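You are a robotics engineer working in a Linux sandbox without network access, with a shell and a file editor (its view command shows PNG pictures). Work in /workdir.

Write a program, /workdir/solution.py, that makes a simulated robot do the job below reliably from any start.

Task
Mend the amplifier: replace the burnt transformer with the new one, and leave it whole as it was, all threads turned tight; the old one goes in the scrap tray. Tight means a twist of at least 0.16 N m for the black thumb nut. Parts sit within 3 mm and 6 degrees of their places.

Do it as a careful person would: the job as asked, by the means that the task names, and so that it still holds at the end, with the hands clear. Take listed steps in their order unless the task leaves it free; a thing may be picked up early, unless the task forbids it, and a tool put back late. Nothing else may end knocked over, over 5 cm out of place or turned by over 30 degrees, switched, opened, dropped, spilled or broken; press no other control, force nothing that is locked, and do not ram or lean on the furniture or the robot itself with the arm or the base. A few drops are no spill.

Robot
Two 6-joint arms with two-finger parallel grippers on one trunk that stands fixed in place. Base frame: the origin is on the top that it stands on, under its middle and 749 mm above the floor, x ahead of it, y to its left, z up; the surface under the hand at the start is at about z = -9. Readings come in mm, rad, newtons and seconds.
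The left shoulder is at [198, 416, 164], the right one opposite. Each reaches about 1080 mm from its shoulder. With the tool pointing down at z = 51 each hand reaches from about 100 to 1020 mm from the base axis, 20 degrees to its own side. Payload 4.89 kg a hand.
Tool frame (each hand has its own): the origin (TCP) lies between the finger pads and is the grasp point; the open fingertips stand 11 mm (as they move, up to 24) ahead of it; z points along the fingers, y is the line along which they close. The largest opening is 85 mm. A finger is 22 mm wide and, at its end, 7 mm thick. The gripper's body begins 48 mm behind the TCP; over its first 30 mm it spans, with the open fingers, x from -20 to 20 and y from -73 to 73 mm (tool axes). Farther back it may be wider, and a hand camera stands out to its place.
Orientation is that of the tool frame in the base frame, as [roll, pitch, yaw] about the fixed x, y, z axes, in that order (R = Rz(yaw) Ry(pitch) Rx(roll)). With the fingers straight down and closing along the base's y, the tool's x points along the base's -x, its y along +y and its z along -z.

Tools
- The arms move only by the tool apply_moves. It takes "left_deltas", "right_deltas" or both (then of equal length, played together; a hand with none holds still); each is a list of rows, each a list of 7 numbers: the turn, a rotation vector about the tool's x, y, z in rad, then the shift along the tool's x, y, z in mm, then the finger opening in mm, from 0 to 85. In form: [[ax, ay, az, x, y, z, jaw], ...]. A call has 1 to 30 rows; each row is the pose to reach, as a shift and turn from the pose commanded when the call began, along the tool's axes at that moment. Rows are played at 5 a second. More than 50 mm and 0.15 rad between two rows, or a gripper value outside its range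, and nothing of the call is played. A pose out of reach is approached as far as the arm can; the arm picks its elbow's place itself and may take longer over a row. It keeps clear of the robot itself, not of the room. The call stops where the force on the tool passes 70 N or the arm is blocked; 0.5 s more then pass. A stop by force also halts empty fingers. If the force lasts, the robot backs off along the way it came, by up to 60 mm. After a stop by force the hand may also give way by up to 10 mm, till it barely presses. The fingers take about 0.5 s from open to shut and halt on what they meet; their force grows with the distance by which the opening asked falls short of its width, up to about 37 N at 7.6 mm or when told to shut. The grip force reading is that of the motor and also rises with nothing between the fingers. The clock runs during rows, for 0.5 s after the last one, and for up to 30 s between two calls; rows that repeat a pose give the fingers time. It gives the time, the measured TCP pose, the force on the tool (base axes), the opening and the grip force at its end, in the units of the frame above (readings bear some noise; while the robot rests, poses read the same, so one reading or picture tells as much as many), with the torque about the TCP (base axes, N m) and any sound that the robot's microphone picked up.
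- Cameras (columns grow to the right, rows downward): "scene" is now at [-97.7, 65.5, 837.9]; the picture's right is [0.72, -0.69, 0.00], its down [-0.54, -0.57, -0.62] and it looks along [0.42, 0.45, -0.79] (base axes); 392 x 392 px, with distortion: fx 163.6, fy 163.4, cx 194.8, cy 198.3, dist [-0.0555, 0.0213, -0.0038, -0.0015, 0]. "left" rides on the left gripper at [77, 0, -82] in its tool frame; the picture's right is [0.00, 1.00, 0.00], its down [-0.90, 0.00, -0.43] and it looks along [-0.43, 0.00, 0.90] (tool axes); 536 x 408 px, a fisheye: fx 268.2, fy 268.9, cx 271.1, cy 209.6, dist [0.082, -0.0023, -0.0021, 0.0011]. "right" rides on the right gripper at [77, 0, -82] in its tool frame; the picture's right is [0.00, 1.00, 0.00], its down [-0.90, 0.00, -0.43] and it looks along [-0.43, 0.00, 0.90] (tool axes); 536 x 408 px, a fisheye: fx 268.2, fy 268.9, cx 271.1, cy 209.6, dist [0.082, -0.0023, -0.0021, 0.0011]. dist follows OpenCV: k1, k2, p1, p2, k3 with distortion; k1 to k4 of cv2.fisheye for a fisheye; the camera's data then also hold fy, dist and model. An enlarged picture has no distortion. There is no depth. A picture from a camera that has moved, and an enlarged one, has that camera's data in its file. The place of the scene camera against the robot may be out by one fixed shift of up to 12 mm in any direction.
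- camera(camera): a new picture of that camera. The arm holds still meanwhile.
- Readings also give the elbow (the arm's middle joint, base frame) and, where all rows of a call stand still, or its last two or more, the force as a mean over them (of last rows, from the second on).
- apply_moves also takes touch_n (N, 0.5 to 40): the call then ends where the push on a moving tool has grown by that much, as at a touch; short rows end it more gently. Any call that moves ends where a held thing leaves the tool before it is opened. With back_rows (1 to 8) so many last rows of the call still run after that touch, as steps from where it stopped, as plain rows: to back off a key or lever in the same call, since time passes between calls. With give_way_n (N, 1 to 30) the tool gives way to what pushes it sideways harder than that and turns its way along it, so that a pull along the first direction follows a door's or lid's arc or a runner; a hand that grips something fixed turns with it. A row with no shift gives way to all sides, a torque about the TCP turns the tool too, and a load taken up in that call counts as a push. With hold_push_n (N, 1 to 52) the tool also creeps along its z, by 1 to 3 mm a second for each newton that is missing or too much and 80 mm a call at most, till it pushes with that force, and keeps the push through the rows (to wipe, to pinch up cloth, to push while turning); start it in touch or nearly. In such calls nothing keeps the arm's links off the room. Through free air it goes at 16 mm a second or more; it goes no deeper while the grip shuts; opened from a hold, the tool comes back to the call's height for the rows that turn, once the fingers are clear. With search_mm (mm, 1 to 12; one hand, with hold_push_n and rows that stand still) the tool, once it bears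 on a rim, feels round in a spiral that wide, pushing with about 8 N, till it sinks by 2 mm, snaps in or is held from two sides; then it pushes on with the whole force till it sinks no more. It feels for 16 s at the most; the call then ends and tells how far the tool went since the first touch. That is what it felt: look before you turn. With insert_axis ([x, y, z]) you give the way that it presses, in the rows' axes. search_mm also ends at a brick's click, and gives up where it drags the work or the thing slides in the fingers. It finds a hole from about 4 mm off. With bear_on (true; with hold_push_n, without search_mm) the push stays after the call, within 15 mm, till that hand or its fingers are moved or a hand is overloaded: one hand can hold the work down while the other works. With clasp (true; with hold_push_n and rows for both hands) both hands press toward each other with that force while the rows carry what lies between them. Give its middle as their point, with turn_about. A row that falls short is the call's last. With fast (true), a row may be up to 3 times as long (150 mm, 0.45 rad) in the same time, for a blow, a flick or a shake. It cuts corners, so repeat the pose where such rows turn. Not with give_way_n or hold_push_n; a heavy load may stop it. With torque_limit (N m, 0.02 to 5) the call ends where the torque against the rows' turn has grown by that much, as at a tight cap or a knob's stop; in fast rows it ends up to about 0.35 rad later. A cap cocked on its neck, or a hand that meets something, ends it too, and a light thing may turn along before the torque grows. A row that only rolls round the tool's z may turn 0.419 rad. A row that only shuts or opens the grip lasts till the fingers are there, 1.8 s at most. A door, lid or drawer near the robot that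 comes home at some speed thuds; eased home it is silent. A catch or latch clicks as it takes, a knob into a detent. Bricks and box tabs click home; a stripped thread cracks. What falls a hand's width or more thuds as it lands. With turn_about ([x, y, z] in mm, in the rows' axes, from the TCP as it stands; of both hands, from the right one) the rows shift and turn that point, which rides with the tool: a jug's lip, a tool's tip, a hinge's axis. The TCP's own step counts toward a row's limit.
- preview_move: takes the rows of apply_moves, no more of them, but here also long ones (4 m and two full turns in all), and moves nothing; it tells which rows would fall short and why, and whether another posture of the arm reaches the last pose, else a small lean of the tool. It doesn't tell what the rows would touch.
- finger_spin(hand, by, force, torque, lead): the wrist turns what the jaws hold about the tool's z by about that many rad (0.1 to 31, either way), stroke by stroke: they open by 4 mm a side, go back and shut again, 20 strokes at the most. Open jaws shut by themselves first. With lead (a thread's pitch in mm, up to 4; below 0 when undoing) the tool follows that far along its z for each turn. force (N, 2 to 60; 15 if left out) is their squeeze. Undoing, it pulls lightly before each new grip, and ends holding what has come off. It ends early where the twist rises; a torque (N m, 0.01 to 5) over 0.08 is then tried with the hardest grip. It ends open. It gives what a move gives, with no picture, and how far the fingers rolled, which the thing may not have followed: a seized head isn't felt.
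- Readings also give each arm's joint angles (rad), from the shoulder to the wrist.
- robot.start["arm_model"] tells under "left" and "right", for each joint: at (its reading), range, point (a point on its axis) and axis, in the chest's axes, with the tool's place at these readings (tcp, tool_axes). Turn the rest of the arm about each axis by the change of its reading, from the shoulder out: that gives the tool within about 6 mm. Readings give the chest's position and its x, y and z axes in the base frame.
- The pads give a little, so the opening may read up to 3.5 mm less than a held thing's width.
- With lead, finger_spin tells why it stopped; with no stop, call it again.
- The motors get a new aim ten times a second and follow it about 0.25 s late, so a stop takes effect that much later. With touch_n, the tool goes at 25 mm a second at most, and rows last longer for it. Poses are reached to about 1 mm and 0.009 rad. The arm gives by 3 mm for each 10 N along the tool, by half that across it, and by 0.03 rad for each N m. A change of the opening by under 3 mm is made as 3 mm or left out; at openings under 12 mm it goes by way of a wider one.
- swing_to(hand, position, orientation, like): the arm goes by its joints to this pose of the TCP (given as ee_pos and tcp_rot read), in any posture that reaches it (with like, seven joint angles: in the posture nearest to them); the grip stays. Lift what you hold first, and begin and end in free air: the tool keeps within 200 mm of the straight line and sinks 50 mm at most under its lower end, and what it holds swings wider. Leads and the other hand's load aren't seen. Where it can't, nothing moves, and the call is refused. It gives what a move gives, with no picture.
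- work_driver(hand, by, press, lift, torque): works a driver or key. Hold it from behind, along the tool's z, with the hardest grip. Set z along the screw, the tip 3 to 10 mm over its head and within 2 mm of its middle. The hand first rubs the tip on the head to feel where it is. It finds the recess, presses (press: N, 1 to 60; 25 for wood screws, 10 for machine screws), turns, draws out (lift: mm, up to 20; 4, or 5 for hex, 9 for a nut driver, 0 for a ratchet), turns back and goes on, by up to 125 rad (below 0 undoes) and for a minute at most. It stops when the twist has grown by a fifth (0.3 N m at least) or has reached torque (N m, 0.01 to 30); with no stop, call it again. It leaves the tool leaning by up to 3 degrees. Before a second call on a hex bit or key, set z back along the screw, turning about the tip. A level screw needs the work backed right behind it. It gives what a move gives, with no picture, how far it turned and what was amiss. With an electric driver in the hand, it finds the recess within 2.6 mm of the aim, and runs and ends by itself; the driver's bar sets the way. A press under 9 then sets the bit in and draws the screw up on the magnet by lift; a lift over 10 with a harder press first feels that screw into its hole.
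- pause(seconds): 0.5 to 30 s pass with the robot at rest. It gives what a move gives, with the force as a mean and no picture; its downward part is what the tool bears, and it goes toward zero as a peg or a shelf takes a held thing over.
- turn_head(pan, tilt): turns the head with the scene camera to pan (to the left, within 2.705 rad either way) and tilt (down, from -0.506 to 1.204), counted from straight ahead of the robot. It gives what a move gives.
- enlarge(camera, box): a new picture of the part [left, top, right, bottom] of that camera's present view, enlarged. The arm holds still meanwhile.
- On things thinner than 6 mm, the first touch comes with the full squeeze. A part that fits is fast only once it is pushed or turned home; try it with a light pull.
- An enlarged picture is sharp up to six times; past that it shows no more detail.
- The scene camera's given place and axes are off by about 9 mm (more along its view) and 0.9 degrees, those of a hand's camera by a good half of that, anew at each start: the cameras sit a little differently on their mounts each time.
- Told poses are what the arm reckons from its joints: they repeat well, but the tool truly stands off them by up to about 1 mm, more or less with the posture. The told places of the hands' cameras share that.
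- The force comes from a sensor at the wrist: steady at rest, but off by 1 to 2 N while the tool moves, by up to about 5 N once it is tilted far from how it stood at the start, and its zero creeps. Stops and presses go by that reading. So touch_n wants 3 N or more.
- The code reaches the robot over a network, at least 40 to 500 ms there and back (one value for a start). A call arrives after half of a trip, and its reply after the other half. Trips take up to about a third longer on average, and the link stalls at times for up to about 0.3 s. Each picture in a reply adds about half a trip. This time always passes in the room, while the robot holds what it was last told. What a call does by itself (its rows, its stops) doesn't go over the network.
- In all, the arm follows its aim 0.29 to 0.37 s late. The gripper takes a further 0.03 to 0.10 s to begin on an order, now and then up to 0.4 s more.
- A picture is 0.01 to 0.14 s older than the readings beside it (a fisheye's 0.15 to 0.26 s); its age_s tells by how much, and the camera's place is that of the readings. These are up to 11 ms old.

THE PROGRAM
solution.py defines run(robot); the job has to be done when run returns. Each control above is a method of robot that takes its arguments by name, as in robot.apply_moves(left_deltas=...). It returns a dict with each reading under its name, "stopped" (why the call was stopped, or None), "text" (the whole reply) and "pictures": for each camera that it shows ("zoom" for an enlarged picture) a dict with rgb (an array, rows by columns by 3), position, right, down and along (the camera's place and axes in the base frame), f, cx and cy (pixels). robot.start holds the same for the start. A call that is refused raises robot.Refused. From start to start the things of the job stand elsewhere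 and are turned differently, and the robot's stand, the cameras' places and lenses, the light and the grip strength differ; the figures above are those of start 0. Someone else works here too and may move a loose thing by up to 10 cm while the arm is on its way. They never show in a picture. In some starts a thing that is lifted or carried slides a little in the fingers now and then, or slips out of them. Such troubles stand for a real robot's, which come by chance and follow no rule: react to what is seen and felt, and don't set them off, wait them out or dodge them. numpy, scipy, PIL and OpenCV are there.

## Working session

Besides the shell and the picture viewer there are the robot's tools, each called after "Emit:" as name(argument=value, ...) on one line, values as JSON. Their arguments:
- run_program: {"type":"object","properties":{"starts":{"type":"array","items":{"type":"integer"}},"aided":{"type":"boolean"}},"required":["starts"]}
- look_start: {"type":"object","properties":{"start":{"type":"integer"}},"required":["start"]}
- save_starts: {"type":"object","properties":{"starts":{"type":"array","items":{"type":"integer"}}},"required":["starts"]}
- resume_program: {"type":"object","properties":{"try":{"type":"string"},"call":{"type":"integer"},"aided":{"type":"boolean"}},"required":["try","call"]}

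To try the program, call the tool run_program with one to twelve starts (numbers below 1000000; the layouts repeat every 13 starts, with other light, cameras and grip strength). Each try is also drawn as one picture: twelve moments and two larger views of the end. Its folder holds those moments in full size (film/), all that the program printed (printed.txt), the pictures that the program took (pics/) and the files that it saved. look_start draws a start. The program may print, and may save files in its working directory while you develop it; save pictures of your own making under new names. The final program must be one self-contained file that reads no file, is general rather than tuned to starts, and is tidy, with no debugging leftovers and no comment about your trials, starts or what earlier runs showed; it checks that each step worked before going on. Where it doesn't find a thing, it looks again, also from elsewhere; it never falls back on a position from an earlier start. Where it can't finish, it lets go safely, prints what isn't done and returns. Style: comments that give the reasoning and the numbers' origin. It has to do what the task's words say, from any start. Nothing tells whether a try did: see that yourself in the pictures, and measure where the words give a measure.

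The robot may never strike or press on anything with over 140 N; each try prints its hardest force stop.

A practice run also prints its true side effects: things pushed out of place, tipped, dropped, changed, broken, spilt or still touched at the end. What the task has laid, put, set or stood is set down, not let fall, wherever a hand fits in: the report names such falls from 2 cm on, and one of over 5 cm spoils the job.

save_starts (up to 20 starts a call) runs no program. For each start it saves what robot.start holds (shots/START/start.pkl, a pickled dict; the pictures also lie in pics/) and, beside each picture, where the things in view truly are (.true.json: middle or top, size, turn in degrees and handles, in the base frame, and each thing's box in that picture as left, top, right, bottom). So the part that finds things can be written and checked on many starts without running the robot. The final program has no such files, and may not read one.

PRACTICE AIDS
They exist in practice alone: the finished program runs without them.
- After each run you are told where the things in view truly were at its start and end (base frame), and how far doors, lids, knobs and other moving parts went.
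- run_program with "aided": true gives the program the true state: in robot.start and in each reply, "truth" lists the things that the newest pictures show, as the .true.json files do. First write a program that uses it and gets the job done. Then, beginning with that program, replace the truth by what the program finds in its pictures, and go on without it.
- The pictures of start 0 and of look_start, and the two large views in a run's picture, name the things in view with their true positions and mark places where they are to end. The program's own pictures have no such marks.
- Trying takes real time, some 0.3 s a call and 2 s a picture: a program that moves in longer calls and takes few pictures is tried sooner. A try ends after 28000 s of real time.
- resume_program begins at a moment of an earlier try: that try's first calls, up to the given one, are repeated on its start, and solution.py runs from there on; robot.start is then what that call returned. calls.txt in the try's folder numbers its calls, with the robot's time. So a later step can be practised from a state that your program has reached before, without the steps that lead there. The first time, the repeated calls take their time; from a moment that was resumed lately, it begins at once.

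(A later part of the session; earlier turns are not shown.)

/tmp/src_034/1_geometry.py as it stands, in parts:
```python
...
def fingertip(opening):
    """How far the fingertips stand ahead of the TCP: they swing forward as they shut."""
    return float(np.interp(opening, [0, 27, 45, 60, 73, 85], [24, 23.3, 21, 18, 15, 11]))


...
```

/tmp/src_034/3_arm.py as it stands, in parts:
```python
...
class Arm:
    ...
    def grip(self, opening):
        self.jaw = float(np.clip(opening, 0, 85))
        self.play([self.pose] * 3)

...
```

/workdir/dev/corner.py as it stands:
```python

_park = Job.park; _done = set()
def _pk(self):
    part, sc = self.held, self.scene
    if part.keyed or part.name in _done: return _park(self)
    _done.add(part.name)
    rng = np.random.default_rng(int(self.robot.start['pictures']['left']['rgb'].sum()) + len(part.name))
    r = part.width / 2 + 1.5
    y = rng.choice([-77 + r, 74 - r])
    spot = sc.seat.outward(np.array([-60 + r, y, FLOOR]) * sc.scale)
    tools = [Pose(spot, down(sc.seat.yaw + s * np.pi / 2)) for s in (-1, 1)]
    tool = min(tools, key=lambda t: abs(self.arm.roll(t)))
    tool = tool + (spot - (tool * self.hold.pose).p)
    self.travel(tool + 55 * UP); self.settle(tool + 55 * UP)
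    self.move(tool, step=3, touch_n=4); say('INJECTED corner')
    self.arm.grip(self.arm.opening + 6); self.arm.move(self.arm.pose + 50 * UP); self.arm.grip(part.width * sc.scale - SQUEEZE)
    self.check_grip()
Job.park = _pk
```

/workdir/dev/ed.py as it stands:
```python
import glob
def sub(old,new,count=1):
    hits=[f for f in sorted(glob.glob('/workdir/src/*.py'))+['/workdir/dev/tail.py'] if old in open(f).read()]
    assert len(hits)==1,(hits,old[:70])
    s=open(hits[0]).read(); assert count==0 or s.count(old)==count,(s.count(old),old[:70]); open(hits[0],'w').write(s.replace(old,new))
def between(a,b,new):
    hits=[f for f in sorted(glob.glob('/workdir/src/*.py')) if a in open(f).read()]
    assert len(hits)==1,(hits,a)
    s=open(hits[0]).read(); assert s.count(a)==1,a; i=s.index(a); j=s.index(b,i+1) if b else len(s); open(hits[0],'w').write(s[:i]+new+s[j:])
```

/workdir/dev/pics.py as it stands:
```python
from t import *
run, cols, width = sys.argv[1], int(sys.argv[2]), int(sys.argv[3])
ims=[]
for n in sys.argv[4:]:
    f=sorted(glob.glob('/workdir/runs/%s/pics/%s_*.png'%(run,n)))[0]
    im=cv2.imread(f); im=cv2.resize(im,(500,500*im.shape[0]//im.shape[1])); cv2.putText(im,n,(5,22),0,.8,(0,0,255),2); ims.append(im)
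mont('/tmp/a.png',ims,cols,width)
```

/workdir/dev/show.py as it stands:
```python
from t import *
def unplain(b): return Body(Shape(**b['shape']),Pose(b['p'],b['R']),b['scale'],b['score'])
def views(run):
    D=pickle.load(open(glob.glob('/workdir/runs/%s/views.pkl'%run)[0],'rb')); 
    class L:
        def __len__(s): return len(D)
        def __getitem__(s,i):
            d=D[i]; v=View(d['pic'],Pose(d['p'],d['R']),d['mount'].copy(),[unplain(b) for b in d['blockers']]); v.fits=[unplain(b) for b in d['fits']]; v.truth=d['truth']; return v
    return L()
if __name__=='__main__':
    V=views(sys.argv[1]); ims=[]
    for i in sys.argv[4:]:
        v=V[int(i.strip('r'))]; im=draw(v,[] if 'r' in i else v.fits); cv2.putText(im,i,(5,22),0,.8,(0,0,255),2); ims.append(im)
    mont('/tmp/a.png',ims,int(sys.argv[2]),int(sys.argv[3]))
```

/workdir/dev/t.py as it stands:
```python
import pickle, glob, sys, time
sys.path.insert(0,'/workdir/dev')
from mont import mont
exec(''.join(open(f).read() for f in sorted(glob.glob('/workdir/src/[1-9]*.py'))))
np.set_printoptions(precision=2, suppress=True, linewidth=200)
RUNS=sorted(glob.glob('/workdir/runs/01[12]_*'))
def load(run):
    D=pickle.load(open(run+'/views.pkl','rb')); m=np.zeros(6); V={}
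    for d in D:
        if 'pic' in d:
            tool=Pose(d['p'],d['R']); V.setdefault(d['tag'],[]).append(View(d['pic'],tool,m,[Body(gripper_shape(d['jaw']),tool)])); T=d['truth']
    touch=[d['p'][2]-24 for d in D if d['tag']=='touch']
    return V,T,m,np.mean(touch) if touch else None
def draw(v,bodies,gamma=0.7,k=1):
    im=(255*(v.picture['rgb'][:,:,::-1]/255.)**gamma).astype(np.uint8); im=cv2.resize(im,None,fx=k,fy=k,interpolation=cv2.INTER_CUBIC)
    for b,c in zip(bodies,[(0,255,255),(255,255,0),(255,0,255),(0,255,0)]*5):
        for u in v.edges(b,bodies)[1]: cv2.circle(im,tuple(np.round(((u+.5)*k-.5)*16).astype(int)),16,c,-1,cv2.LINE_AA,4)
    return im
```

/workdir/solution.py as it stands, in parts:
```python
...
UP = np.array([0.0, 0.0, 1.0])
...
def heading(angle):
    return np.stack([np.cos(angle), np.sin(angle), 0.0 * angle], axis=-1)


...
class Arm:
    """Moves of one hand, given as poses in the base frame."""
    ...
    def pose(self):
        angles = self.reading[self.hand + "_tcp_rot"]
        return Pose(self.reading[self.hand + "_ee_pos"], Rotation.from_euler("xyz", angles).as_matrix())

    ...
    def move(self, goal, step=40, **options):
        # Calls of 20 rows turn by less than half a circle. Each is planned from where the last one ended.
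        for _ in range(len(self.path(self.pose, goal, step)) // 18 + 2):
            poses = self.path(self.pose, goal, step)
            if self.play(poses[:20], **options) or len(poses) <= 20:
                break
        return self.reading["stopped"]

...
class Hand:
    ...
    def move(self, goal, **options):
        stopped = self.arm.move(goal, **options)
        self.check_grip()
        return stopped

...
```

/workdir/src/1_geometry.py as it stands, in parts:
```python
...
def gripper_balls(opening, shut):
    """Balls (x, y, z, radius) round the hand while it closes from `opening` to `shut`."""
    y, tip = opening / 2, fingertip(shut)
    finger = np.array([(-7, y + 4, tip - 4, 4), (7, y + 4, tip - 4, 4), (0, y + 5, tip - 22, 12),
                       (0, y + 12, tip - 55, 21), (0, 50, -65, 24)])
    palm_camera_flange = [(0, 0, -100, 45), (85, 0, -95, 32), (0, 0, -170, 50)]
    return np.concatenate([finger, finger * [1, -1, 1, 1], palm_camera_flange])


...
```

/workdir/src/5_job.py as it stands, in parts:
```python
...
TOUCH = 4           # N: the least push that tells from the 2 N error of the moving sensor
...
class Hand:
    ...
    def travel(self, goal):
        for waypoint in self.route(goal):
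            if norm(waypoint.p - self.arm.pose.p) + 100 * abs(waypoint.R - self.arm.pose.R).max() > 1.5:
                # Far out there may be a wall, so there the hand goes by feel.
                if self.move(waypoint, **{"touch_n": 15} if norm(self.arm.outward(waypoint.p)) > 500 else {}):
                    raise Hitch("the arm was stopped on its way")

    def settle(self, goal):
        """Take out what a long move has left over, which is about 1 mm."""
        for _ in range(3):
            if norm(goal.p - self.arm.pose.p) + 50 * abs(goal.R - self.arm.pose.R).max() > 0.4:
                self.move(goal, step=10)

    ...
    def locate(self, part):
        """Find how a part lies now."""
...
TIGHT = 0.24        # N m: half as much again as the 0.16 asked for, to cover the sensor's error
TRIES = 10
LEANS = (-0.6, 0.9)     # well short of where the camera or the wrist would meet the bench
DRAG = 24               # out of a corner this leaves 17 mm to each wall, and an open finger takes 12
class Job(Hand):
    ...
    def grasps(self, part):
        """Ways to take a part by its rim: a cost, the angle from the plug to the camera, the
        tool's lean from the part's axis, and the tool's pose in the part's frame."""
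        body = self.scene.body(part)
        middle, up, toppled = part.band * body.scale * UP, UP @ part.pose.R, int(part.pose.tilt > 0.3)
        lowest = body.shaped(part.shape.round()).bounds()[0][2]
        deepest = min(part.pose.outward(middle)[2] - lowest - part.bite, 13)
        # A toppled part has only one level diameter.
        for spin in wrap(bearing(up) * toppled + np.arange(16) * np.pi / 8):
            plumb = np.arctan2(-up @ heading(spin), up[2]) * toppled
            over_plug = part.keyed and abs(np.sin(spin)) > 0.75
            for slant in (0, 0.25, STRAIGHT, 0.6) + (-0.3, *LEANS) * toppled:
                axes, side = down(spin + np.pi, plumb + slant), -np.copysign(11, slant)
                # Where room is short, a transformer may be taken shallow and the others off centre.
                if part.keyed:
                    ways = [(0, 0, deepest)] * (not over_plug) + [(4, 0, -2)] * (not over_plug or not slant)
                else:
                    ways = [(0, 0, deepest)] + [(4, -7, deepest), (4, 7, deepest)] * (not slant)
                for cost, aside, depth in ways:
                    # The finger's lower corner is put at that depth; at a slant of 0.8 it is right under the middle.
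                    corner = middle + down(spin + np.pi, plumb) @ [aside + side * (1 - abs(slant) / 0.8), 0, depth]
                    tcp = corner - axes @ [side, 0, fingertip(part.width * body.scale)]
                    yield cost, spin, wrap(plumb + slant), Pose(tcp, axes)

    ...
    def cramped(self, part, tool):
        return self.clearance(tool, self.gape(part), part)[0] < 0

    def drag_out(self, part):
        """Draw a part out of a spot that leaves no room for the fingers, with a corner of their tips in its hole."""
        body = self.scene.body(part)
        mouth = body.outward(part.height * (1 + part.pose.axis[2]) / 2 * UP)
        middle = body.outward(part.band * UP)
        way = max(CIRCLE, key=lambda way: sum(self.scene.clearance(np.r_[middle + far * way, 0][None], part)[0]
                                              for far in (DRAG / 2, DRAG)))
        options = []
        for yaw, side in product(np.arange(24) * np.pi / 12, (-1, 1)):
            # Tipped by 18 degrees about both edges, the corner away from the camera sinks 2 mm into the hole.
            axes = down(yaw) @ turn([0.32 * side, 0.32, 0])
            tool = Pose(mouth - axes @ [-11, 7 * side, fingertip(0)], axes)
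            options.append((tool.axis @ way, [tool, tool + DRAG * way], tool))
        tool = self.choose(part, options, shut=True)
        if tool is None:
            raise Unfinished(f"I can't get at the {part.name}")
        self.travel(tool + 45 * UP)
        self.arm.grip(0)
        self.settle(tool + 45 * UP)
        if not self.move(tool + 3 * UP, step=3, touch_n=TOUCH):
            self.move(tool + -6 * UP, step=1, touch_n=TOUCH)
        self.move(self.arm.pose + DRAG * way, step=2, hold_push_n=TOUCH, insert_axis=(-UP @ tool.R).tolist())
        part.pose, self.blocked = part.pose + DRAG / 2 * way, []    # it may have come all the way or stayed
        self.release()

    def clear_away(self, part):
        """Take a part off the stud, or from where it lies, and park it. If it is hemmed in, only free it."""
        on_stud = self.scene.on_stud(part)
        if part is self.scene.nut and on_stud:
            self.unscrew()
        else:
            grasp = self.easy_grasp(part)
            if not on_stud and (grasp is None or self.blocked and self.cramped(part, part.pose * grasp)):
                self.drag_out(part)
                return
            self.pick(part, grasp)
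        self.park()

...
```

```bash
cd /workdir && cat > cl <<'E'
#!/bin/bash
for d in runs/$1*; do echo == $d; sed -n '/INJECTED/,$p' $d/log.txt | sed '/> scrap/,$d' | grep -E "INJ|!!|< locate |> park|drag" | grep -v slipped | sed -E 's/^ *[0-9.]+//; s/ +/ /g; s/Hitch the fingers//; s/< locate.*TRUE//; s/ z\[.*//; s/ y-?[0-9.]+//; s/\.0//g; s/ (beside|on) the.*//' | tr -d '\n' | cut -c1-900; echo; done
E
chmod +x cl; ./cl 039
```

```text
== runs/039_start162
 INJECTED corner  [344, 695, 6] t0 !!  didn't get down  [343, 695, 6] t0  [336, 689, 6] t0 !!  didn't get down  [336, 689, 6] t0  [322, 681, 6] t0 > park  [285, 747, -2] t0  [342, 614, 33] t0 INJECTED corner  [342, 682, 4] t0 !!  didn't close  [343, 683, 4] t0 !!  didn't close  [342, 683, 4] t0 !!  didn't close  [342, 684, 4] t0 !!  didn't get down  [342, 684, 4] t0 !!  didn't close  [341, 684, 4] t0  [339, 683, 4] t0  [339, 684, 4] t0  [329, 678, 4] t0 !!  didn't get down  [329, 678, 4] t0 !! Unfinished 10 goes at the clamp disc failed: the fingers didn't get down

== runs/039_start201
 INJECTED corner  [416, 592, 6] t0 !! Hitch the thumb nut doesn't come free  [416, 590, 6] t0  [416, 590, 6] t0 !! Hitch the thumb nut doesn't come free  [417, 589, 6] t0  [414, 589, 6] t0 !!  didn't get down  [414, 589, 6] t0  [412, 594, 6] t0  [416, 587, 8] t34  [410, 584, 6] t0 !!  didn't get down  [410, 584, 6] t0 !! Unfinished 10 goes at the thumb nut failed: the fingers didn't get down

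== runs/039_start203
 INJECTED corner  [74, 697, 12] t21 !!  didn't get down  [74, 697, 12] t21  [74, 697, 12] t21 !!  didn't get down  [74, 697, 12] t21  [73, 698, 12] t30 !!  didn't get down  [73, 698, 12] t30  [74, 701, 12] t26 !!  didn't get down  [74, 701, 12] t26  [74, 701, 12] t26 !!  didn't get down  [74, 700, 12] t26 !! Unfinished 10 goes at the thumb nut failed: the fingers didn't get down

== runs/039_start205
 INJECTED corner  [545, 555, 10] t0 !!  didn't get down  [545, 555, 10] t0  [540, 558, 10] t0 !! Hitch the thumb nut doesn't come free  [541, 557, 10] t0  [536, 555, 10] t0 !!  didn't get down  [536, 555, 10] t0  [526, 556, 10] t0 !!  didn't get down  [526, 556, 10] t0 !!  didn't get down  [526, 556, 10] t0 > park  [534, 636, 2] t0  [478, 514, 38] t0 INJECTED corner  [424, 560, 7] t0 !!  didn't close  [424, 561, 7] t0 !!  didn't close  [424, 561, 7] t0  [442, 559, 7] t0 > park  [454, 653, -1] t0  [477, 503, 19] t0
```

```bash
cd /workdir && for s in 201 162 203 205; do echo == $s; sed -n '/INJECTED/,$p' runs/039_start$s/log.txt | grep -E -A3 "choose .* t154" | grep -E "choose|~" | sed -E 's/^ *[0-9.]+//; s/ +/ /g; s/; the commanded pose.*got//; s/apply_moves stopped in//; s/\(left hand\)://; s/0 / /g' | tr -d '\n' | sed 's/ < choose/\n/g' | cut -c1-150; echo; done
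```

```text
== 201

 [-4.6 -1.9 28.8 y22.5 t154.8] ~  row 4  TOUCH (415.1 595.8 29.80) (2.2 -3.1 -6.10) 28.10
 [414. 592.6 39.9 y162. t154.1] ~  row 8  TOUCH (413.8 592.1 38.40) (-1.2 0.9 1.00) 0.00
 [415.5 591.6 40.3 y132. t154.1] ~  row 1  TOUCH (416.0 591.9 38.10) (-0.3 2.3 1.50) 0.00
 [411. 591.4 40. y162. t154.1] ~  row 9  TOUCH (411.6 591.6 38.10) (-1.1 1.4 1.80) 0.00
 [-1.9 4.6 28.8 y-67.5 t154.8] ~  row 3  TOUCH (410.2 600.4 35.50) (-6.4 -2.0 2.50) 18.70
 [416.6 591.3 40.2 y147. t154.1] ~  row 9  TOUCH (416.3 591.4 38.90) (-0.5 1.7 0.30) 0.00

== 162

 [3.5 -3.5 28.8 y135. t154.8] ~  row 3  TOUCH (348.2 692.2 45.70) (2.4 2.5 -2.80) 36.10
 [3.5 -3.5 28.8 y135. t154.8]
 [344.4 692.8 39.7 y-48. t154.1] ~  row 8  TOUCH (344.2 692.8 38.60) (0.1 -1.4 1.00) 0.00
 [336.9 686.8 40.6 y-48. t154.1] ~  row 7  TOUCH (336.6 686.7 38.40) (-0.2 -1.1 0.80) 0.00
 [-2.9 2.9 25.2 y-45. t154.8] ~  row 4  TOUCH (339.3 687.0 27.60) (1.3 -0.4 -0.10) 53.20
 [-2.9 2.9 25.2 y-45. t154.8]
 [343.5 682.9 35.4 y-57. t154.1] ~  row 1  TOUCH (344.1 683.0 32.90) (0.3 -0.2 1.30) 0.00
 [2.9 -2.9 25.2 y135. t154.8] ~  row 3  TOUCH (344.6 681.3 33.80) (-1.4 0.5 6.40) 33.70
 [-2.9 2.9 25.2 y-45. t154.8]
 [340. 681.3 35.8 y-48. t154.1] ~  row 9  TOUCH (340.3 681.4 33.60) (-0.8 -2.6 2.90) 0.00

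== 203

 [78.5 696.7 45.1 y3. t154.1] ~  row 9  TOUCH (78.9 696.4 42.50) (0.2 -0.7 -0.50) 0.00
 [78.9 696.7 45. y-12. t154.1] ~  row 9  TOUCH (78.5 696.6 42.90) (0.8 -0.9 1.40) 0.00
 [77.1 697.7 44.1 y18. t154.1] ~  row 8  TOUCH (76.7 697.6 42.40) (0.1 -0.7 0.50) 0.00
 [74.9 702.2 44.3 y147. t154.1] ~  row 4  TOUCH (75.2 701.9 45.80) (0.1 0.6 1.20) 0.00

== 205

 [-4.9 0. 28.8 y-0. t154.8]
 [542.3 553.9 43.9 y-138. t154.1] ~  row 8  TOUCH (542.5 553.5 42.60) (1.3 0.3 0.30) 0.00
 [4.9 0. 28.8 y180. t154.8] ~  row 5  TOUCH (545.2 558.2 34.00) (0.2 1.0 0.10) 36.30
 [-4.6 1.9 28.8 y-22.5 t154.8]
 [538.9 554.3 44.6 y-93. t154.1] ~  row 9  TOUCH (539.1 554.3 42.40) (0.6 -0.1 0.70) 0.00
 [534.6 552.9 44.1 y-93. t154.1] ~  row 8  TOUCH (534.9 552.2 42.90) (0.0 -0.3 0.40) 0.00
 [422.4 558.1 39.3 y-132. t154.1] ~  row 9  TOUCH (422.5 558.1 37.30) (0.4 0.4 -0.70) 0.00
 [-2.8 0. 24.2 y-0. t154.8]
 [217.7 64. -1.4 y133.7 t0.1]
```

```bash
cd /workdir && grep -n "413.80 592.10 38.40" runs/039_start201/log.txt | cut -c1-30; t=$(grep "413.80 592.10 38.40" runs/039_start201/log.txt | awk '{print $1}'); grep -A3 " $t s" runs/039_start201/calls.txt
cat > /tmp/probe.py <<'E'
def run(robot):
    np.set_printoptions(precision=1, suppress=True)
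    arm = Arm(robot, "left"); arm.jaw = 0
    def st(tag):
        r = robot.enlarge(camera="left", box=[200,220,340,360])
        print(tag, arm.pose.p, arm.force, (arm.reading['stopped'] or '')[:17], [(t['centre'], t['tilt']) for t in r.get("truth", []) if "nut" in t['name']])
    way = heading(np.radians(170.))
    st('start')
    arm.move(arm.pose + -2.5 * UP, step=1); st('press')
    for k in range(3):
        arm.move(arm.pose + 8 * way, step=2); st('drag')
    raise SystemExit("probe only")
E
cat src/[123]*.py /tmp/probe.py > solution.py
```

```text
48: 367.9     ~ apply_moves st
154 367.9 s apply_moves
155 370.1 s apply_moves
156 373.4 s apply_moves
157 374.8 s apply_moves
```

Emit:
resume_program(try="039_start201", call=154, aided=true)

```text
start 201: the program crashed; ended at 375 s after 9 calls; force stops 0; side effects: none; picture: runs/040_start201/film.png
truly, at the start (base frame, mm): amplifier chassis middle [293.0, 590.0, 18.0], turned -145.0 degrees; new transformer middle [286.0, 331.0, 5.0], turned 111.0 degrees; clamp disc middle [342.0, 615.0, 33.0], turned -145.0 degrees; black thumb nut middle [342.0, 615.0, 45.0], turned 13.0 degrees; burnt transformer middle [333.0, 608.0, 15.0], turned -145.0 degrees; scrap tray top [258.0, 160.0, -5.0], turned 88.0 degrees; amplifier leaflet middle [562.0, 297.0, 119.0], turned -84.0 degrees; scrap tray middle [258.0, 160.0, 4.0], turned -92.0 degrees
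truly, at the end (base frame, mm): amplifier chassis middle [293.0, 589.0, 18.0], turned -146.0 degrees; new transformer middle [286.0, 331.0, 5.0], turned 111.0 degrees; clamp disc middle [342.0, 613.0, 33.0], turned -146.0 degrees; black thumb nut middle [416.0, 590.0, 6.0], turned -4.0 degrees; burnt transformer middle [333.0, 607.0, 15.0], turned -146.0 degrees; scrap tray top [258.0, 160.0, -5.0], turned 88.0 degrees; amplifier leaflet middle [562.0, 297.0, 119.0], turned -84.0 degrees; dimmer switch middle [206.0, -442.0, 17.0], turned -86.0 degrees; blue battery middle [198.0, -517.0, 8.0], turned -90.0 degrees
start [414.4 592.6  42.8] [-1.1  0.7  1.1]  [([416.0, 590.0, 6.0], 0)]
press [414.4 592.6  40.8] [-1.3  0.8  0.8]  [([416.0, 590.0, 6.0], 0)]
drag [406.2 593.9  40.2] [-0.9  0.8  0.4]  [([416.0, 590.0, 6.0], 0)]
drag [398.1 595.2  40.5] [-0.4  1.1  0.7]  [([416.0, 590.0, 6.0], 0)]
drag [390.7 596.9  40. ] [-0.9  0.5  0.5]  [([416.0, 590.0, 6.0], 0)]
probe only
```

```bash
cd /workdir && ./py dev/pics.py 040_start201 5 300 $(ls runs/040_start201/pics | grep png | cut -d_ -f1)
```

```text
(no output)
```

View /tmp/a.png

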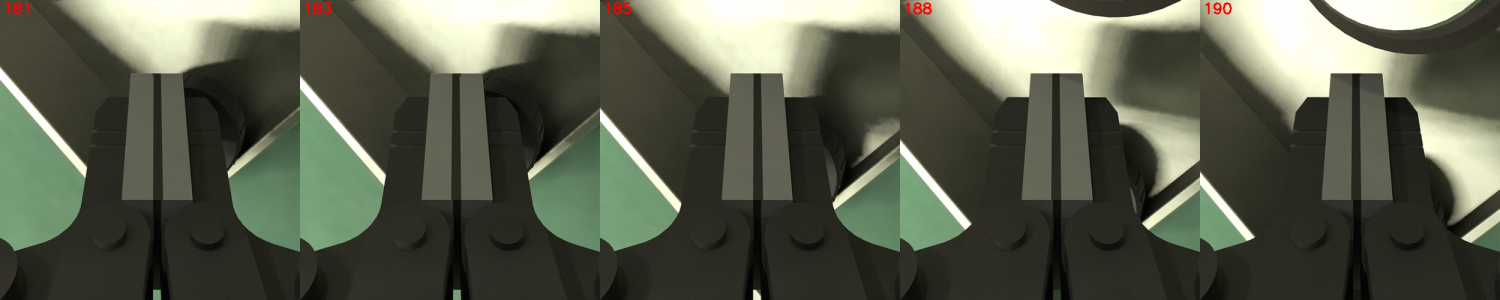

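Emit:
resume_program(try="039_start201", call=155, aided=true)

```text
start 201: the program crashed; ended at 377 s after 9 calls; force stops 0; side effects: none; picture: runs/041_start201/film.png
truly, at the start (base frame, mm): amplifier chassis middle [293.0, 590.0, 18.0], turned -145.0 degrees; new transformer middle [286.0, 331.0, 5.0], turned 111.0 degrees; clamp disc middle [342.0, 615.0, 33.0], turned -145.0 degrees; black thumb nut middle [342.0, 615.0, 45.0], turned 13.0 degrees; burnt transformer middle [333.0, 608.0, 15.0], turned -145.0 degrees; scrap tray top [258.0, 160.0, -5.0], turned 88.0 degrees; amplifier leaflet middle [562.0, 297.0, 119.0], turned -84.0 degrees; scrap tray middle [258.0, 160.0, 4.0], turned -92.0 degrees
truly, at the end (base frame, mm): amplifier chassis middle [293.0, 589.0, 18.0], turned -146.0 degrees; new transformer middle [286.0, 331.0, 5.0], turned 111.0 degrees; clamp disc middle [342.0, 613.0, 33.0], turned -146.0 degrees; black thumb nut middle [417.0, 589.0, 6.0], turned -32.0 degrees; burnt transformer middle [333.0, 607.0, 15.0], turned -146.0 degrees; scrap tray top [258.0, 160.0, -5.0], turned 88.0 degrees; amplifier leaflet middle [562.0, 297.0, 119.0], turned -84.0 degrees; dimmer switch middle [206.0, -442.0, 17.0], turned -86.0 degrees; blue battery middle [198.0, -517.0, 8.0], turned -90.0 degrees
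start [414.  592.1  38.4] [-1.2  0.9  1. ] stopped in row 8  [([416.0, 590.0, 6.0], 2)]
press [414.3 592.7  38.3] [-1.6  1.4  5.8]  [([416.0, 590.0, 6.0], 0)]
drag [406.5 594.1  37.2] [-0.6  0.4  4.9]  [([412.0, 590.0, 8.0], 33)]
drag [398.  595.5  37.3] [-0.5  0.4  3.3]  [([407.0, 590.0, 11.0], 58)]
drag [390.2 596.8  35.8] [-1.   0.9  0.6]  [([417.0, 589.0, 6.0], 0)]
probe only
```

```bash
cd /workdir && ./py - <<'E'
from ed import *
sub('''    y, tip = opening / 2, fingertip(shut)
    finger = np.array([(-7, y + 4, tip - 4, 4), (7, y + 4, tip - 4, 4), (0, y + 5, tip - 22, 12),
                       (0, y + 12, tip - 55, 21), (0, 50, -65, 24)])
''','''    y, tip = opening / 2, fingertip(min(opening, shut))
    corners = [(x, inner + 4, tip - 4, 4) for x in (-7, 7) for inner in (y, min(y, shut / 2))]
    finger = np.array([*corners, (0, y + 5, tip - 22, 12), (0, y + 12, tip - 55, 21), (0, 50, -65, 24)])
''')
sub('''                # Where room is short, a transformer may be taken shallow and the others off centre.
''','''                # Where room is short, a part may be taken shallow, and a light one off centre.
''')
sub('''                    ways = [(0, 0, deepest)] + [(4, -7, deepest), (4, 7, deepest)] * (not slant)
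''','''                    ways = [(0, 0, deepest)] + [(4, -7, deepest), (4, 7, deepest),
                                                (5, -3, shallow), (5, 3, shallow)] * (not slant)
''')
sub('''        # A toppled part has only one level diameter.
''','''        shallow = 2.2 - np.ptp(part.shape.walls[0, 1:]) / 2     # the fingertips then cover 2.2 mm of the rim
        # A toppled part has only one level diameter.
''')
sub("self.move(self.arm.pose + DRAG * way, step=2, hold_push_n=TOUCH, insert_axis","self.move(self.arm.pose + DRAG * way, step=2, hold_push_n=1.5 * TOUCH, insert_axis")
sub("TRIES = 10","TRIES = 14")
E
./py dev/lint.py; ./build dev/corner.py
```

```text
undefined names {}
undefined attrs {}
unused defs ['run']
unused globals []
long lines []
1881 solution.py
```

Emit:
run_program(starts=[201,162,203], aided=true)

```text
start 201: the program ran to its end; ended at 1004 s after 568 calls; force stops 0; side effects: none; picture: runs/042_start201/film.png
truly, at the start (base frame, mm): amplifier chassis middle [293.0, 590.0, 18.0], turned -145.0 degrees; new transformer middle [286.0, 331.0, 5.0], turned 111.0 degrees; clamp disc middle [342.0, 615.0, 33.0], turned -145.0 degrees; black thumb nut middle [342.0, 615.0, 45.0], turned 13.0 degrees; burnt transformer middle [333.0, 608.0, 15.0], turned -145.0 degrees; scrap tray top [258.0, 160.0, -5.0], turned 88.0 degrees; amplifier leaflet middle [562.0, 297.0, 119.0], turned -84.0 degrees; scrap tray middle [258.0, 160.0, 4.0], turned -92.0 degrees
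truly, at the end (base frame, mm): amplifier chassis middle [294.0, 592.0, 18.0], turned -145.0 degrees; new transformer middle [333.0, 609.0, 15.0], turned -144.0 degrees; clamp disc middle [343.0, 616.0, 33.0], turned -57.0 degrees; burnt transformer middle [255.0, 164.0, 9.0], turned 150.0 degrees; scrap tray top [258.0, 160.0, -5.0], turned 88.0 degrees; scrap tray middle [258.0, 160.0, 4.0], turned -92.0 degrees; amplifier leaflet middle [562.0, 297.0, 119.0], turned -84.0 degrees; dimmer switch middle [206.0, -442.0, 17.0], turned -86.0 degrees; blue battery middle [198.0, -517.0, 8.0], turned -90.0 degrees
The amplifier is mended and the burnt transformer is in the scrap tray.

start 162: the program ran to its end; ended at 901 s after 500 calls; force stops 0; side effects: none; picture: runs/042_start162/film.png
truly, at the start (base frame, mm): amplifier chassis middle [293.0, 590.0, 18.0], turned -145.0 degrees; new transformer middle [286.0, 331.0, 5.0], turned 111.0 degrees; clamp disc middle [342.0, 615.0, 33.0], turned -145.0 degrees; black thumb nut middle [342.0, 615.0, 45.0], turned 13.0 degrees; burnt transformer middle [333.0, 608.0, 15.0], turned -145.0 degrees; scrap tray top [258.0, 160.0, -5.0], turned 88.0 degrees; amplifier leaflet middle [562.0, 297.0, 119.0], turned -84.0 degrees; scrap tray middle [258.0, 160.0, 4.0], turned -92.0 degrees
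truly, at the end (base frame, mm): amplifier chassis middle [292.0, 590.0, 18.0], turned -145.0 degrees; new transformer middle [332.0, 608.0, 15.0], turned -145.0 degrees; clamp disc middle [342.0, 615.0, 33.0], turned 17.0 degrees; burnt transformer middle [257.0, 163.0, 9.0], turned 149.0 degrees; scrap tray top [258.0, 160.0, -5.0], turned 88.0 degrees; scrap tray middle [258.0, 160.0, 4.0], turned -92.0 degrees; amplifier leaflet middle [562.0, 297.0, 119.0], turned -84.0 degrees; dimmer switch middle [206.0, -442.0, 17.0], turned -86.0 degrees; blue battery middle [198.0, -517.0, 8.0], turned -90.0 degrees
The amplifier is mended and the burnt transformer is in the scrap tray.

start 203: the program ran to its end; ended at 1057 s after 579 calls; force stops 0; side effects: none; picture: runs/042_start203/film.png
truly, at the start (base frame, mm): amplifier chassis middle [195.0, 685.0, 22.0], turned -34.0 degrees; new transformer middle [225.0, 444.0, 9.0], turned -74.0 degrees; clamp disc middle [153.0, 723.0, 38.0], turned -34.0 degrees; black thumb nut middle [153.0, 723.0, 51.0], turned 157.0 degrees; burnt transformer middle [163.0, 717.0, 19.0], turned -34.0 degrees; scrap tray top [279.0, 284.0, -1.0], turned 96.0 degrees; scrap tray middle [279.0, 284.0, 7.0], turned -84.0 degrees; amplifier leaflet middle [568.0, 523.0, 125.0], turned -86.0 degrees
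truly, at the end (base frame, mm): amplifier chassis middle [194.0, 683.0, 22.0], turned -33.0 degrees; new transformer middle [162.0, 715.0, 19.0], turned -33.0 degrees; clamp disc middle [152.0, 722.0, 38.0], turned -56.0 degrees; black thumb nut middle [152.0, 721.0, 50.0], turned -97.0 degrees; burnt transformer middle [278.0, 283.0, 13.0], turned -180.0 degrees; scrap tray top [279.0, 284.0, -1.0], turned 96.0 degrees; scrap tray middle [279.0, 284.0, 7.0], turned -84.0 degrees; dimmer switch middle [261.0, -388.0, 21.0], turned -81.0 degrees; amplifier leaflet middle [568.0, 523.0, 125.0], turned -86.0 degrees; blue battery middle [260.0, -463.0, 12.0], turned -85.0 degrees; lantern deck middle [384.0, -500.0, 11.0], turned -76.0 degrees; blue battery middle [259.0, -533.0, 12.0], turned 81.0 degrees
The amplifier is mended and the burnt transformer is in the scrap tray.
```

```bash
cd /workdir && ./cl 042; grep -h -A6 "> start_nut" runs/042*/log.txt runs/039_start205/log.txt | sed -E 's/ +/ /g; s/; the commanded pose.*got//' | cut -c1-130
```

```text
== runs/042_start162
 INJECTED corner  [343, 696, 6] t0 > park  [310, 763, -2] t0  [342, 615, 33] t0 INJECTED corner  [342, 683, 4] t0 !!  didn't close  [342, 684, 4] t0  [333, 679, 4] t0 > park  [238, 732, -4] t0  [332, 608, 15] t0

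== runs/042_start201
 INJECTED corner  [416, 590, 6] t0 > park  [485, 627, -2] t0  [342, 614, 33] t0 INJECTED corner  [402, 595, 4] t0 !!  didn't get down  [402, 595, 4] t0  [400, 601, 4] t0 !!  didn't close  [400, 602, 4] t0  [396, 609, 4] t0 !!  didn't get down  [396, 609, 4] t0  [395, 611, 4] t0 > park  [454, 700, -4] t0  [333, 610, 15] t0

== runs/042_start203
 INJECTED corner  [76, 696, 10] t0 !!  didn't close  [76, 696, 10] t0 > park  [30, 780, 2] t0  [153, 723, 38] t0 INJECTED corner  [151, 791, 7] t0 !!  didn't get down  [151, 791, 7] t0  [157, 787, 7] t0 > park  [214, 876, -1] t0  [163, 716, 19] t0

 726.1 > start_nut
 726.1 ~ apply_moves stopped in row 5 (left hand): TOUCH (341.70 614.70 68.50) (0.60 -0.30 0.50) 24.90
 727.8 < lower 0.09
 730.7 ~ apply_moves stopped in row 5 (left hand): TOUCH (341.40 614.80 68.20) (0.30 -0.40 0.50) 24.90
 732.3 ~ finger_spin fingers rolled: 16.755 | strokes: 6 (341.50 614.60 64.60) (0.30 0.00 0.10) 38.10
 801.7 recognise V79 [341.9 615.7 38.7 y-0.0 t1.9] s1.020 q0.78
 805.4 triang (V79 V80) [341.7 615.3 39.7 y-0.0 t0.0] s1.020 q0.73
--
 829.8 > start_nut
 829.8 ~ apply_moves stopped in row 6 (left hand): TOUCH (343.10 618.00 69.10) (1.10 1.00 -0.70) 25.20
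 831.7 < lower -0.23
 834.6 ~ apply_moves stopped in row 5 (left hand): TOUCH (343.90 616.20 68.80) (0.30 0.60 0.60) 25.20
 836.2 ~ finger_spin fingers rolled: 16.755 | strokes: 6 (342.20 617.00 65.70) (-0.40 0.30 0.30) 38.20
 905.1 recognise V89 [342.7 616.7 39.2 y-0.0 t0.5] s1.024 q0.78
 908.8 triang (V89 V90) [342.4 616.6 39.8 y-0.0 t0.0] s1.024 q0.74
--
 838.0 > start_nut
 838.0 ~ apply_moves stopped in row 6 (left hand): TOUCH (153.00 723.50 75.20) (-2.50 0.60 -2.10) 25.50
 840.0 < lower 0.36
 843.1 ~ apply_moves stopped in row 6 (left hand): TOUCH (153.50 723.00 74.90) (-0.30 -0.30 -0.90) 25.50
 845.1 ~ finger_spin fingers rolled: 16.755 | strokes: 6 (152.60 722.10 71.30) (-0.40 0.10 -0.30) 38.90
 916.8 recognise V87 [151.6 723.1 44.6 y0.1 t5.1] s1.053 q0.81
 921.4 triang (V87 V88) [152.4 722.2 46.0 y0.1 t0.0] s1.053 q0.77
--
 937.4 > start_nut
 937.4 ~ apply_moves stopped in row 7 (left hand): TOUCH (477.80 514.00 74.60) (-1.00 -1.10 0.70) 26.00
 939.2 < lower 0.38
 942.2 ~ apply_moves stopped in row 5 (left hand): TOUCH (477.70 513.80 74.30) (-0.30 0.00 -0.20) 26.00
 943.8 ~ finger_spin fingers rolled: 16.755 | strokes: 6 (477.30 513.70 71.20) (-0.40 -0.50 0.00) 38.90
1016.1 recognise V103 [477.4 514.0 47.8 y-0.1 t5.7] s1.050 q0.62
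1019.7 triang (V103 V104) [477.2 514.0 44.0 y-0.1 t0.0] s1.050 q0.71
```

```bash
cd /workdir && ./py - <<'E'
from ed import *
sub('''        self.travel(tool + 45 * UP)
        self.arm.grip(0)
        self.settle(tool + 45 * UP)
''','''        self.travel(tool + 60 * UP)     # there the open fingers are still over the whole stack
        self.arm.grip(0)
        self.settle(tool + 60 * UP)
''')
sub('''            if not on_stud and (grasp is None or self.blocked and self.cramped(part, part.pose * grasp)):
                self.drag_out(part)
''','''            hemmed_in = grasp is None or self.blocked and self.cramped(part, part.pose * grasp)
            if hemmed_in and not on_stud and not part.keyed:    # a transformer would drag the chassis along
                self.drag_out(part)
''')
E
./py dev/lint.py; cp -r src /tmp/src_043; ./build inject
```

```text
undefined names {}
undefined attrs {}
unused defs ['run']
unused globals []
long lines []
1864 solution.py
```

Emit:
run_program(starts=[170,171,172,173], aided=true)

```text
start 170: the program ran to its end; ended at 1282 s after 670 calls; force stops 1, the hardest at 71 N; side effects: none; picture: runs/043_start170/film.png
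truly, at the start (base frame, mm): amplifier chassis middle [527.0, 436.0, 22.0], turned -116.0 degrees; new transformer middle [425.0, 289.0, 10.0], turned 139.0 degrees; clamp disc middle [556.0, 478.0, 36.0], turned -116.0 degrees; black thumb nut middle [556.0, 478.0, 47.0], turned -116.0 degrees; burnt transformer middle [552.0, 468.0, 19.0], turned -116.0 degrees; scrap tray top [206.0, 94.0, 1.0], turned 62.0 degrees; amplifier leaflet middle [583.0, 80.0, 127.0], turned -132.0 degrees; scrap tray middle [206.0, 94.0, 10.0], turned -118.0 degrees
truly, at the end (base frame, mm): amplifier chassis middle [527.0, 436.0, 22.0], turned -116.0 degrees; new transformer middle [552.0, 469.0, 19.0], turned -116.0 degrees; clamp disc middle [557.0, 478.0, 36.0], turned -145.0 degrees; black thumb nut middle [556.0, 478.0, 47.0], turned 63.0 degrees; burnt transformer middle [204.0, 94.0, 14.0], turned 135.0 degrees; scrap tray top [206.0, 94.0, 1.0], turned 62.0 degrees; scrap tray middle [206.0, 94.0, 10.0], turned -118.0 degrees; amplifier leaflet middle [583.0, 80.0, 127.0], turned -132.0 degrees
The amplifier is mended and the burnt transformer is in the scrap tray.

start 171: the program ran to its end; ended at 1487 s after 965 calls; force stops 0; side effects: none; picture: runs/043_start171/film.png
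truly, at the start (base frame, mm): amplifier chassis middle [286.0, 495.0, 23.0], turned -72.0 degrees; new transformer middle [179.0, 273.0, 11.0], turned 28.0 degrees; clamp disc middle [277.0, 548.0, 39.0], turned -72.0 degrees; black thumb nut middle [277.0, 548.0, 50.0], turned -72.0 degrees; burnt transformer middle [281.0, 537.0, 21.0], turned -72.0 degrees; scrap tray top [169.0, 104.0, 1.0], turned 90.0 degrees; amplifier leaflet middle [552.0, 371.0, 129.0], turned -93.0 degrees; scrap tray middle [169.0, 104.0, 9.0], turned -90.0 degrees
truly, at the end (base frame, mm): amplifier chassis middle [285.0, 494.0, 23.0], turned -71.0 degrees; new transformer middle [279.0, 536.0, 21.0], turned -71.0 degrees; clamp disc middle [274.0, 546.0, 38.0], turned -106.0 degrees; black thumb nut middle [275.0, 547.0, 50.0], turned -123.0 degrees; burnt transformer middle [168.0, 108.0, 15.0], turned 157.0 degrees; scrap tray top [169.0, 104.0, 1.0], turned 90.0 degrees; scrap tray middle [169.0, 104.0, 9.0], turned -90.0 degrees; dimmer switch middle [242.0, -465.0, 26.0], turned -80.0 degrees; blue battery middle [242.0, -540.0, 15.0], turned -84.0 degrees
The amplifier is mended and the burnt transformer is in the scrap tray.

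start 172: the program ran to its end; ended at 1778 s after 917 calls; force stops 0; side effects: none; picture: runs/043_start172/film.png
truly, at the start (base frame, mm): amplifier chassis middle [202.0, 623.0, 25.0], turned -84.0 degrees; new transformer middle [454.0, 556.0, 12.0], turned 124.0 degrees; clamp disc middle [205.0, 680.0, 41.0], turned -84.0 degrees; black thumb nut middle [205.0, 680.0, 54.0], turned 29.0 degrees; burnt transformer middle [206.0, 668.0, 22.0], turned -84.0 degrees; scrap tray top [152.0, 202.0, 2.0], turned 96.0 degrees; amplifier leaflet middle [614.0, 334.0, 127.0], turned -96.0 degrees; scrap tray middle [152.0, 202.0, 10.0], turned -84.0 degrees
truly, at the end (base frame, mm): amplifier chassis middle [202.0, 623.0, 25.0], turned -84.0 degrees; new transformer middle [206.0, 669.0, 22.0], turned -84.0 degrees; clamp disc middle [205.0, 681.0, 41.0], turned -92.0 degrees; black thumb nut middle [205.0, 680.0, 53.0], turned -163.0 degrees; burnt transformer middle [135.0, 196.0, 16.0], turned -54.0 degrees; scrap tray top [152.0, 202.0, 2.0], turned 96.0 degrees; scrap tray middle [152.0, 202.0, 10.0], turned -84.0 degrees; dimmer switch middle [251.0, -394.0, 26.0], turned -85.0 degrees; blue battery middle [245.0, -469.0, 15.0], turned -89.0 degrees; lantern deck middle [366.0, -514.0, 17.0], turned -80.0 degrees; blue battery middle [239.0, -539.0, 15.0], turned 77.0 degrees
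The amplifier is mended and the burnt transformer is in the scrap tray.

start 173: the program ran to its end; ended at 893 s after 394 calls; force stops 0; side effects: none; picture: runs/043_start173/film.png
truly, at the start (base frame, mm): amplifier chassis middle [475.0, 475.0, 24.0], turned -139.0 degrees; new transformer middle [397.0, 250.0, 11.0], turned -98.0 degrees; clamp disc middle [522.0, 504.0, 39.0], turned -139.0 degrees; black thumb nut middle [522.0, 504.0, 50.0], turned -139.0 degrees; burnt transformer middle [513.0, 497.0, 21.0], turned -139.0 degrees; scrap tray top [287.0, 124.0, 1.0], turned 37.0 degrees; amplifier leaflet middle [589.0, 164.0, 123.0], turned -134.0 degrees; scrap tray middle [287.0, 124.0, 9.0], turned -143.0 degrees
truly, at the end (base frame, mm): amplifier chassis middle [475.0, 475.0, 24.0], turned -139.0 degrees; new transformer middle [428.0, 781.0, 11.0], turned -98.0 degrees; clamp disc middle [485.0, 668.0, 2.0], turned -112.0 degrees; black thumb nut middle [423.0, 605.0, 4.0], turned -161.0 degrees; burnt transformer middle [287.0, 120.0, 15.0], turned -165.0 degrees; scrap tray top [287.0, 124.0, 1.0], turned 37.0 degrees
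Stopped: there is no free spot for the new transformer. Not done: fitting the new transformer, putting the disc back, tightening the nut, a last look at the tray.
```

```bash
cd /workdir && ./hs 043 | sed -E 's/ (transformer|disc|nut) slipped/ slip/g; s/the fingers //g' | cut -c1-700
```

```text
== 043_start170: ?chassis ?new C.thumb [thumb slip] ?thumb C.thumb C.clamp [clamp slip] ?clamp C.clamp S B.new [new slip] ?chassis ?new B.new B.clamp [clamp slip] ?clamp B.clamp B.thumb [thumb slip] ?thumb B.thumb T 
== 043_start171: ?chassis ?new C.thumb [thumb slip] ?thumb C.thumb [thumb nut doesn't come free] C.thumb C.clamp [clamp slip] ?clamp C.clamp S [burnt slip] ?chassis ?burnt S B.new C.new B.new [new slip] ?new B.new C.new B.new B.clamp [clamp slip] ?clamp B.clamp C.clamp B.clamp B.thumb [thumb slip] ?thumb B.thumb C.thumb ?thumb B.thumb C.thumb B.thumb T 
== 043_start172: ?chassis ?new C.thumb [thumb slip] ?thumb C.thumb C.clamp [clamp slip] ?clamp C.clamp S [burnt slip] ?burnt S [fingers didn't get down beside burnt transformer] S [fingers didn't get down beside burnt transformer] S [fingers didn't get down beside burnt transformer] S [fingers didn't get down beside burnt transformer] S ?burnt B.new [new slip] ?new B.new C.new B.new B.clamp [clamp slip] ?clamp B.clamp C.clamp B.clamp ?thumb B.thumb [thumb slip] ?thumb B.thumb C.thumb B.thumb T 
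== 043_start173: ?chassis ?new C.thumb [thumb slip] ?thumb C.thumb C.clamp S [burnt slip] ?burnt S B.new [new slip] ?new B.new C.new [there is no free spot for new transformer] 
```

```bash
cd /workdir && F='s/ +/ /g; s/; the commanded pose.*(got|one)//; s/\(left hand\)//'; grep -n -iE "passed|70 N|71|overload|backed" runs/043_start170/log.txt | grep "~" | head -1 | cut -d: -f1 > /tmp/n; n=$(grep -n "~" runs/043_start170/log.txt | grep -v "TOUCH\|finger_spin\|left the tool" | head -1 | cut -d: -f1); sed -n "$((n-6)),$((n+3))p" runs/043_start170/log.txt | sed -E "$F" | cut -c1-260; echo; tail -34 runs/043_start173/log.txt | sed -E "$F" | cut -c1-140
```

```text
 806.4 triang (V87 V88) [510.3 445.7 36.5 y-55.2 t163.3] s0.963 q0.66
 806.4 FOUND new [517.1 442.8 11.5 y-55.4 t16.3] TRUE [520.0, 436.0, 26.0] y-55.0 t16 z[1.0, 52.0] seatxy [ 53.68 -13.84]
 806.4 < locate [517.1 442.8 11.5 y-55.4 t16.3] TRUE [520.0, 436.0, 26.0] y-55.0 t16 z[1.0, 52.0]
 806.4 > build_in new
 806.4 < choose [0.0 0.0 19.3 y22.5 t180.0]
 815.5 fit (V89) ([517.3 442.9 11.5 y-55.4 t16.3] s0.963 q0.91)
 819.9 ~ apply_moves stopped in row 2 : the force on the tool passed its limit at 71 N (the readings are from after the stop) (512.40 445.10 31.00) (1.10 1.00 2.40) 53.60
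 821.9 < take [-0.2 -0.1 20.2 y22.4 t179.7] s0.963 q0.88 w/s 55.68
 829.1 recognise V91 [555.7 477.2 6.5 y-115.8 t0.0] s0.963 q0.70
 829.1 < locate_chassis True [556.1 478.2 6.5 y-115.7 t0.0]

 787.5 < locate_chassis True [521.6 503.9 7.7 y-139.4 t0.0]
 787.5 > find_part new
 801.2 recognise V66 [445.2 565.3 33.2 y44.8 t93.4] s1.017 q0.42
 810.6 recognise V68 [407.4 428.3 45.8 y86.6 t130.4] s1.017 q0.82
 817.6 recognise V69 [406.3 428.6 45.3 y86.6 t130.4] s1.017 q0.81
 825.3 triang (V69 V70) [406.3 428.6 45.1 y-135.2 t130.6] s1.017 q0.59
 825.3 triang (V69 V70) [422.6 415.5 27.0 y-134.6 t49.3] s1.017 q0.83
 825.3 FOUND new [422.6 415.5 27.0 y-134.6 t49.3] TRUE [406.0, 414.0, 34.0] y-135.0 t49 z[0.0, 69.0] seatxy [146.27 -6.94]
 825.3 < locate [422.6 415.5 27.0 y-134.6 t49.3] TRUE [406.0, 414.0, 34.0] y-135.0 t49 z[0.0, 69.0]
 825.3 > build_in new
 825.3 > clear_away new
 825.3 < choose [-10.6 7.8 32.8 y-36.4 t157.7]
 832.9 fit (V71) ([422.5 415.8 26.8 y-134.5 t49.3] s1.017 q0.89)
 841.5 < take [-0.3 0.1 35.4 y-38.4 t157.6] s1.017 q0.89 w/s 55.83
 844.9 > park
 844.9 < choose [342.0 591.8 -2.1 y-83.8 t0.0]
 850.7 < check_hold True [-0.3 0.1 35.4 y-38.4 t157.6] s1.017 q0.89 world [342.0 591.0 67.6 y-83.8 t0.4]
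 850.7 < choose [347.2 348.5 -2.1 y-128.8 t0.0]
 855.5 < check_hold True [-0.4 0.7 35.1 y-38.6 t157.3] s1.017 q0.89 world [348.0 349.9 67.6 y-128.7 t0.6]
 855.5 < choose [349.9 663.8 -1.8 y-83.7 t0.6]
 863.1 < check_hold True [-0.3 0.1 35.2 y-38.7 t157.0] s1.017 q0.84 world [350.6 662.9 68.3 y-83.6 t0.9]
 863.1 < choose [397.9 719.8 -1.8 y-83.7 t0.6]
 868.2 < check_hold True [-0.3 0.1 35.2 y-38.7 t157.0] s1.017 q0.84 world [397.2 719.9 68.4 y-83.7 t0.6]
 868.2 !! Unfinished there is no free spot for the new transformer
 868.2 > withdraw
 868.2 > let_go
 868.2 > park
 868.2 < choose [397.9 727.8 -1.8 y-83.7 t0.6]
 871.9 < check_hold True [-0.3 0.1 35.2 y-38.7 t157.0] s1.017 q0.84 world [398.4 727.7 68.6 y-83.7 t0.6]
 871.9 < choose [429.9 791.9 -1.8 y-98.7 t0.6]
 878.1 < check_hold True [-0.3 0.1 35.2 y-38.7 t157.0] s1.017 q0.84 world [429.8 791.8 68.2 y-98.6 t0.8]
 885.6 ~ apply_moves stopped in row 6 : TOUCH (439.90 801.00 31.10) (0.80 -0.60 -1.90) 56.80
 887.5 < lower 0.45
 892.5 END cpu 73 views 85
```

```bash
cd /workdir && ./py dev/show.py 043_start173 3 450 74r 76r 78r 80r 82r 84r
```

```text
(no output)
```

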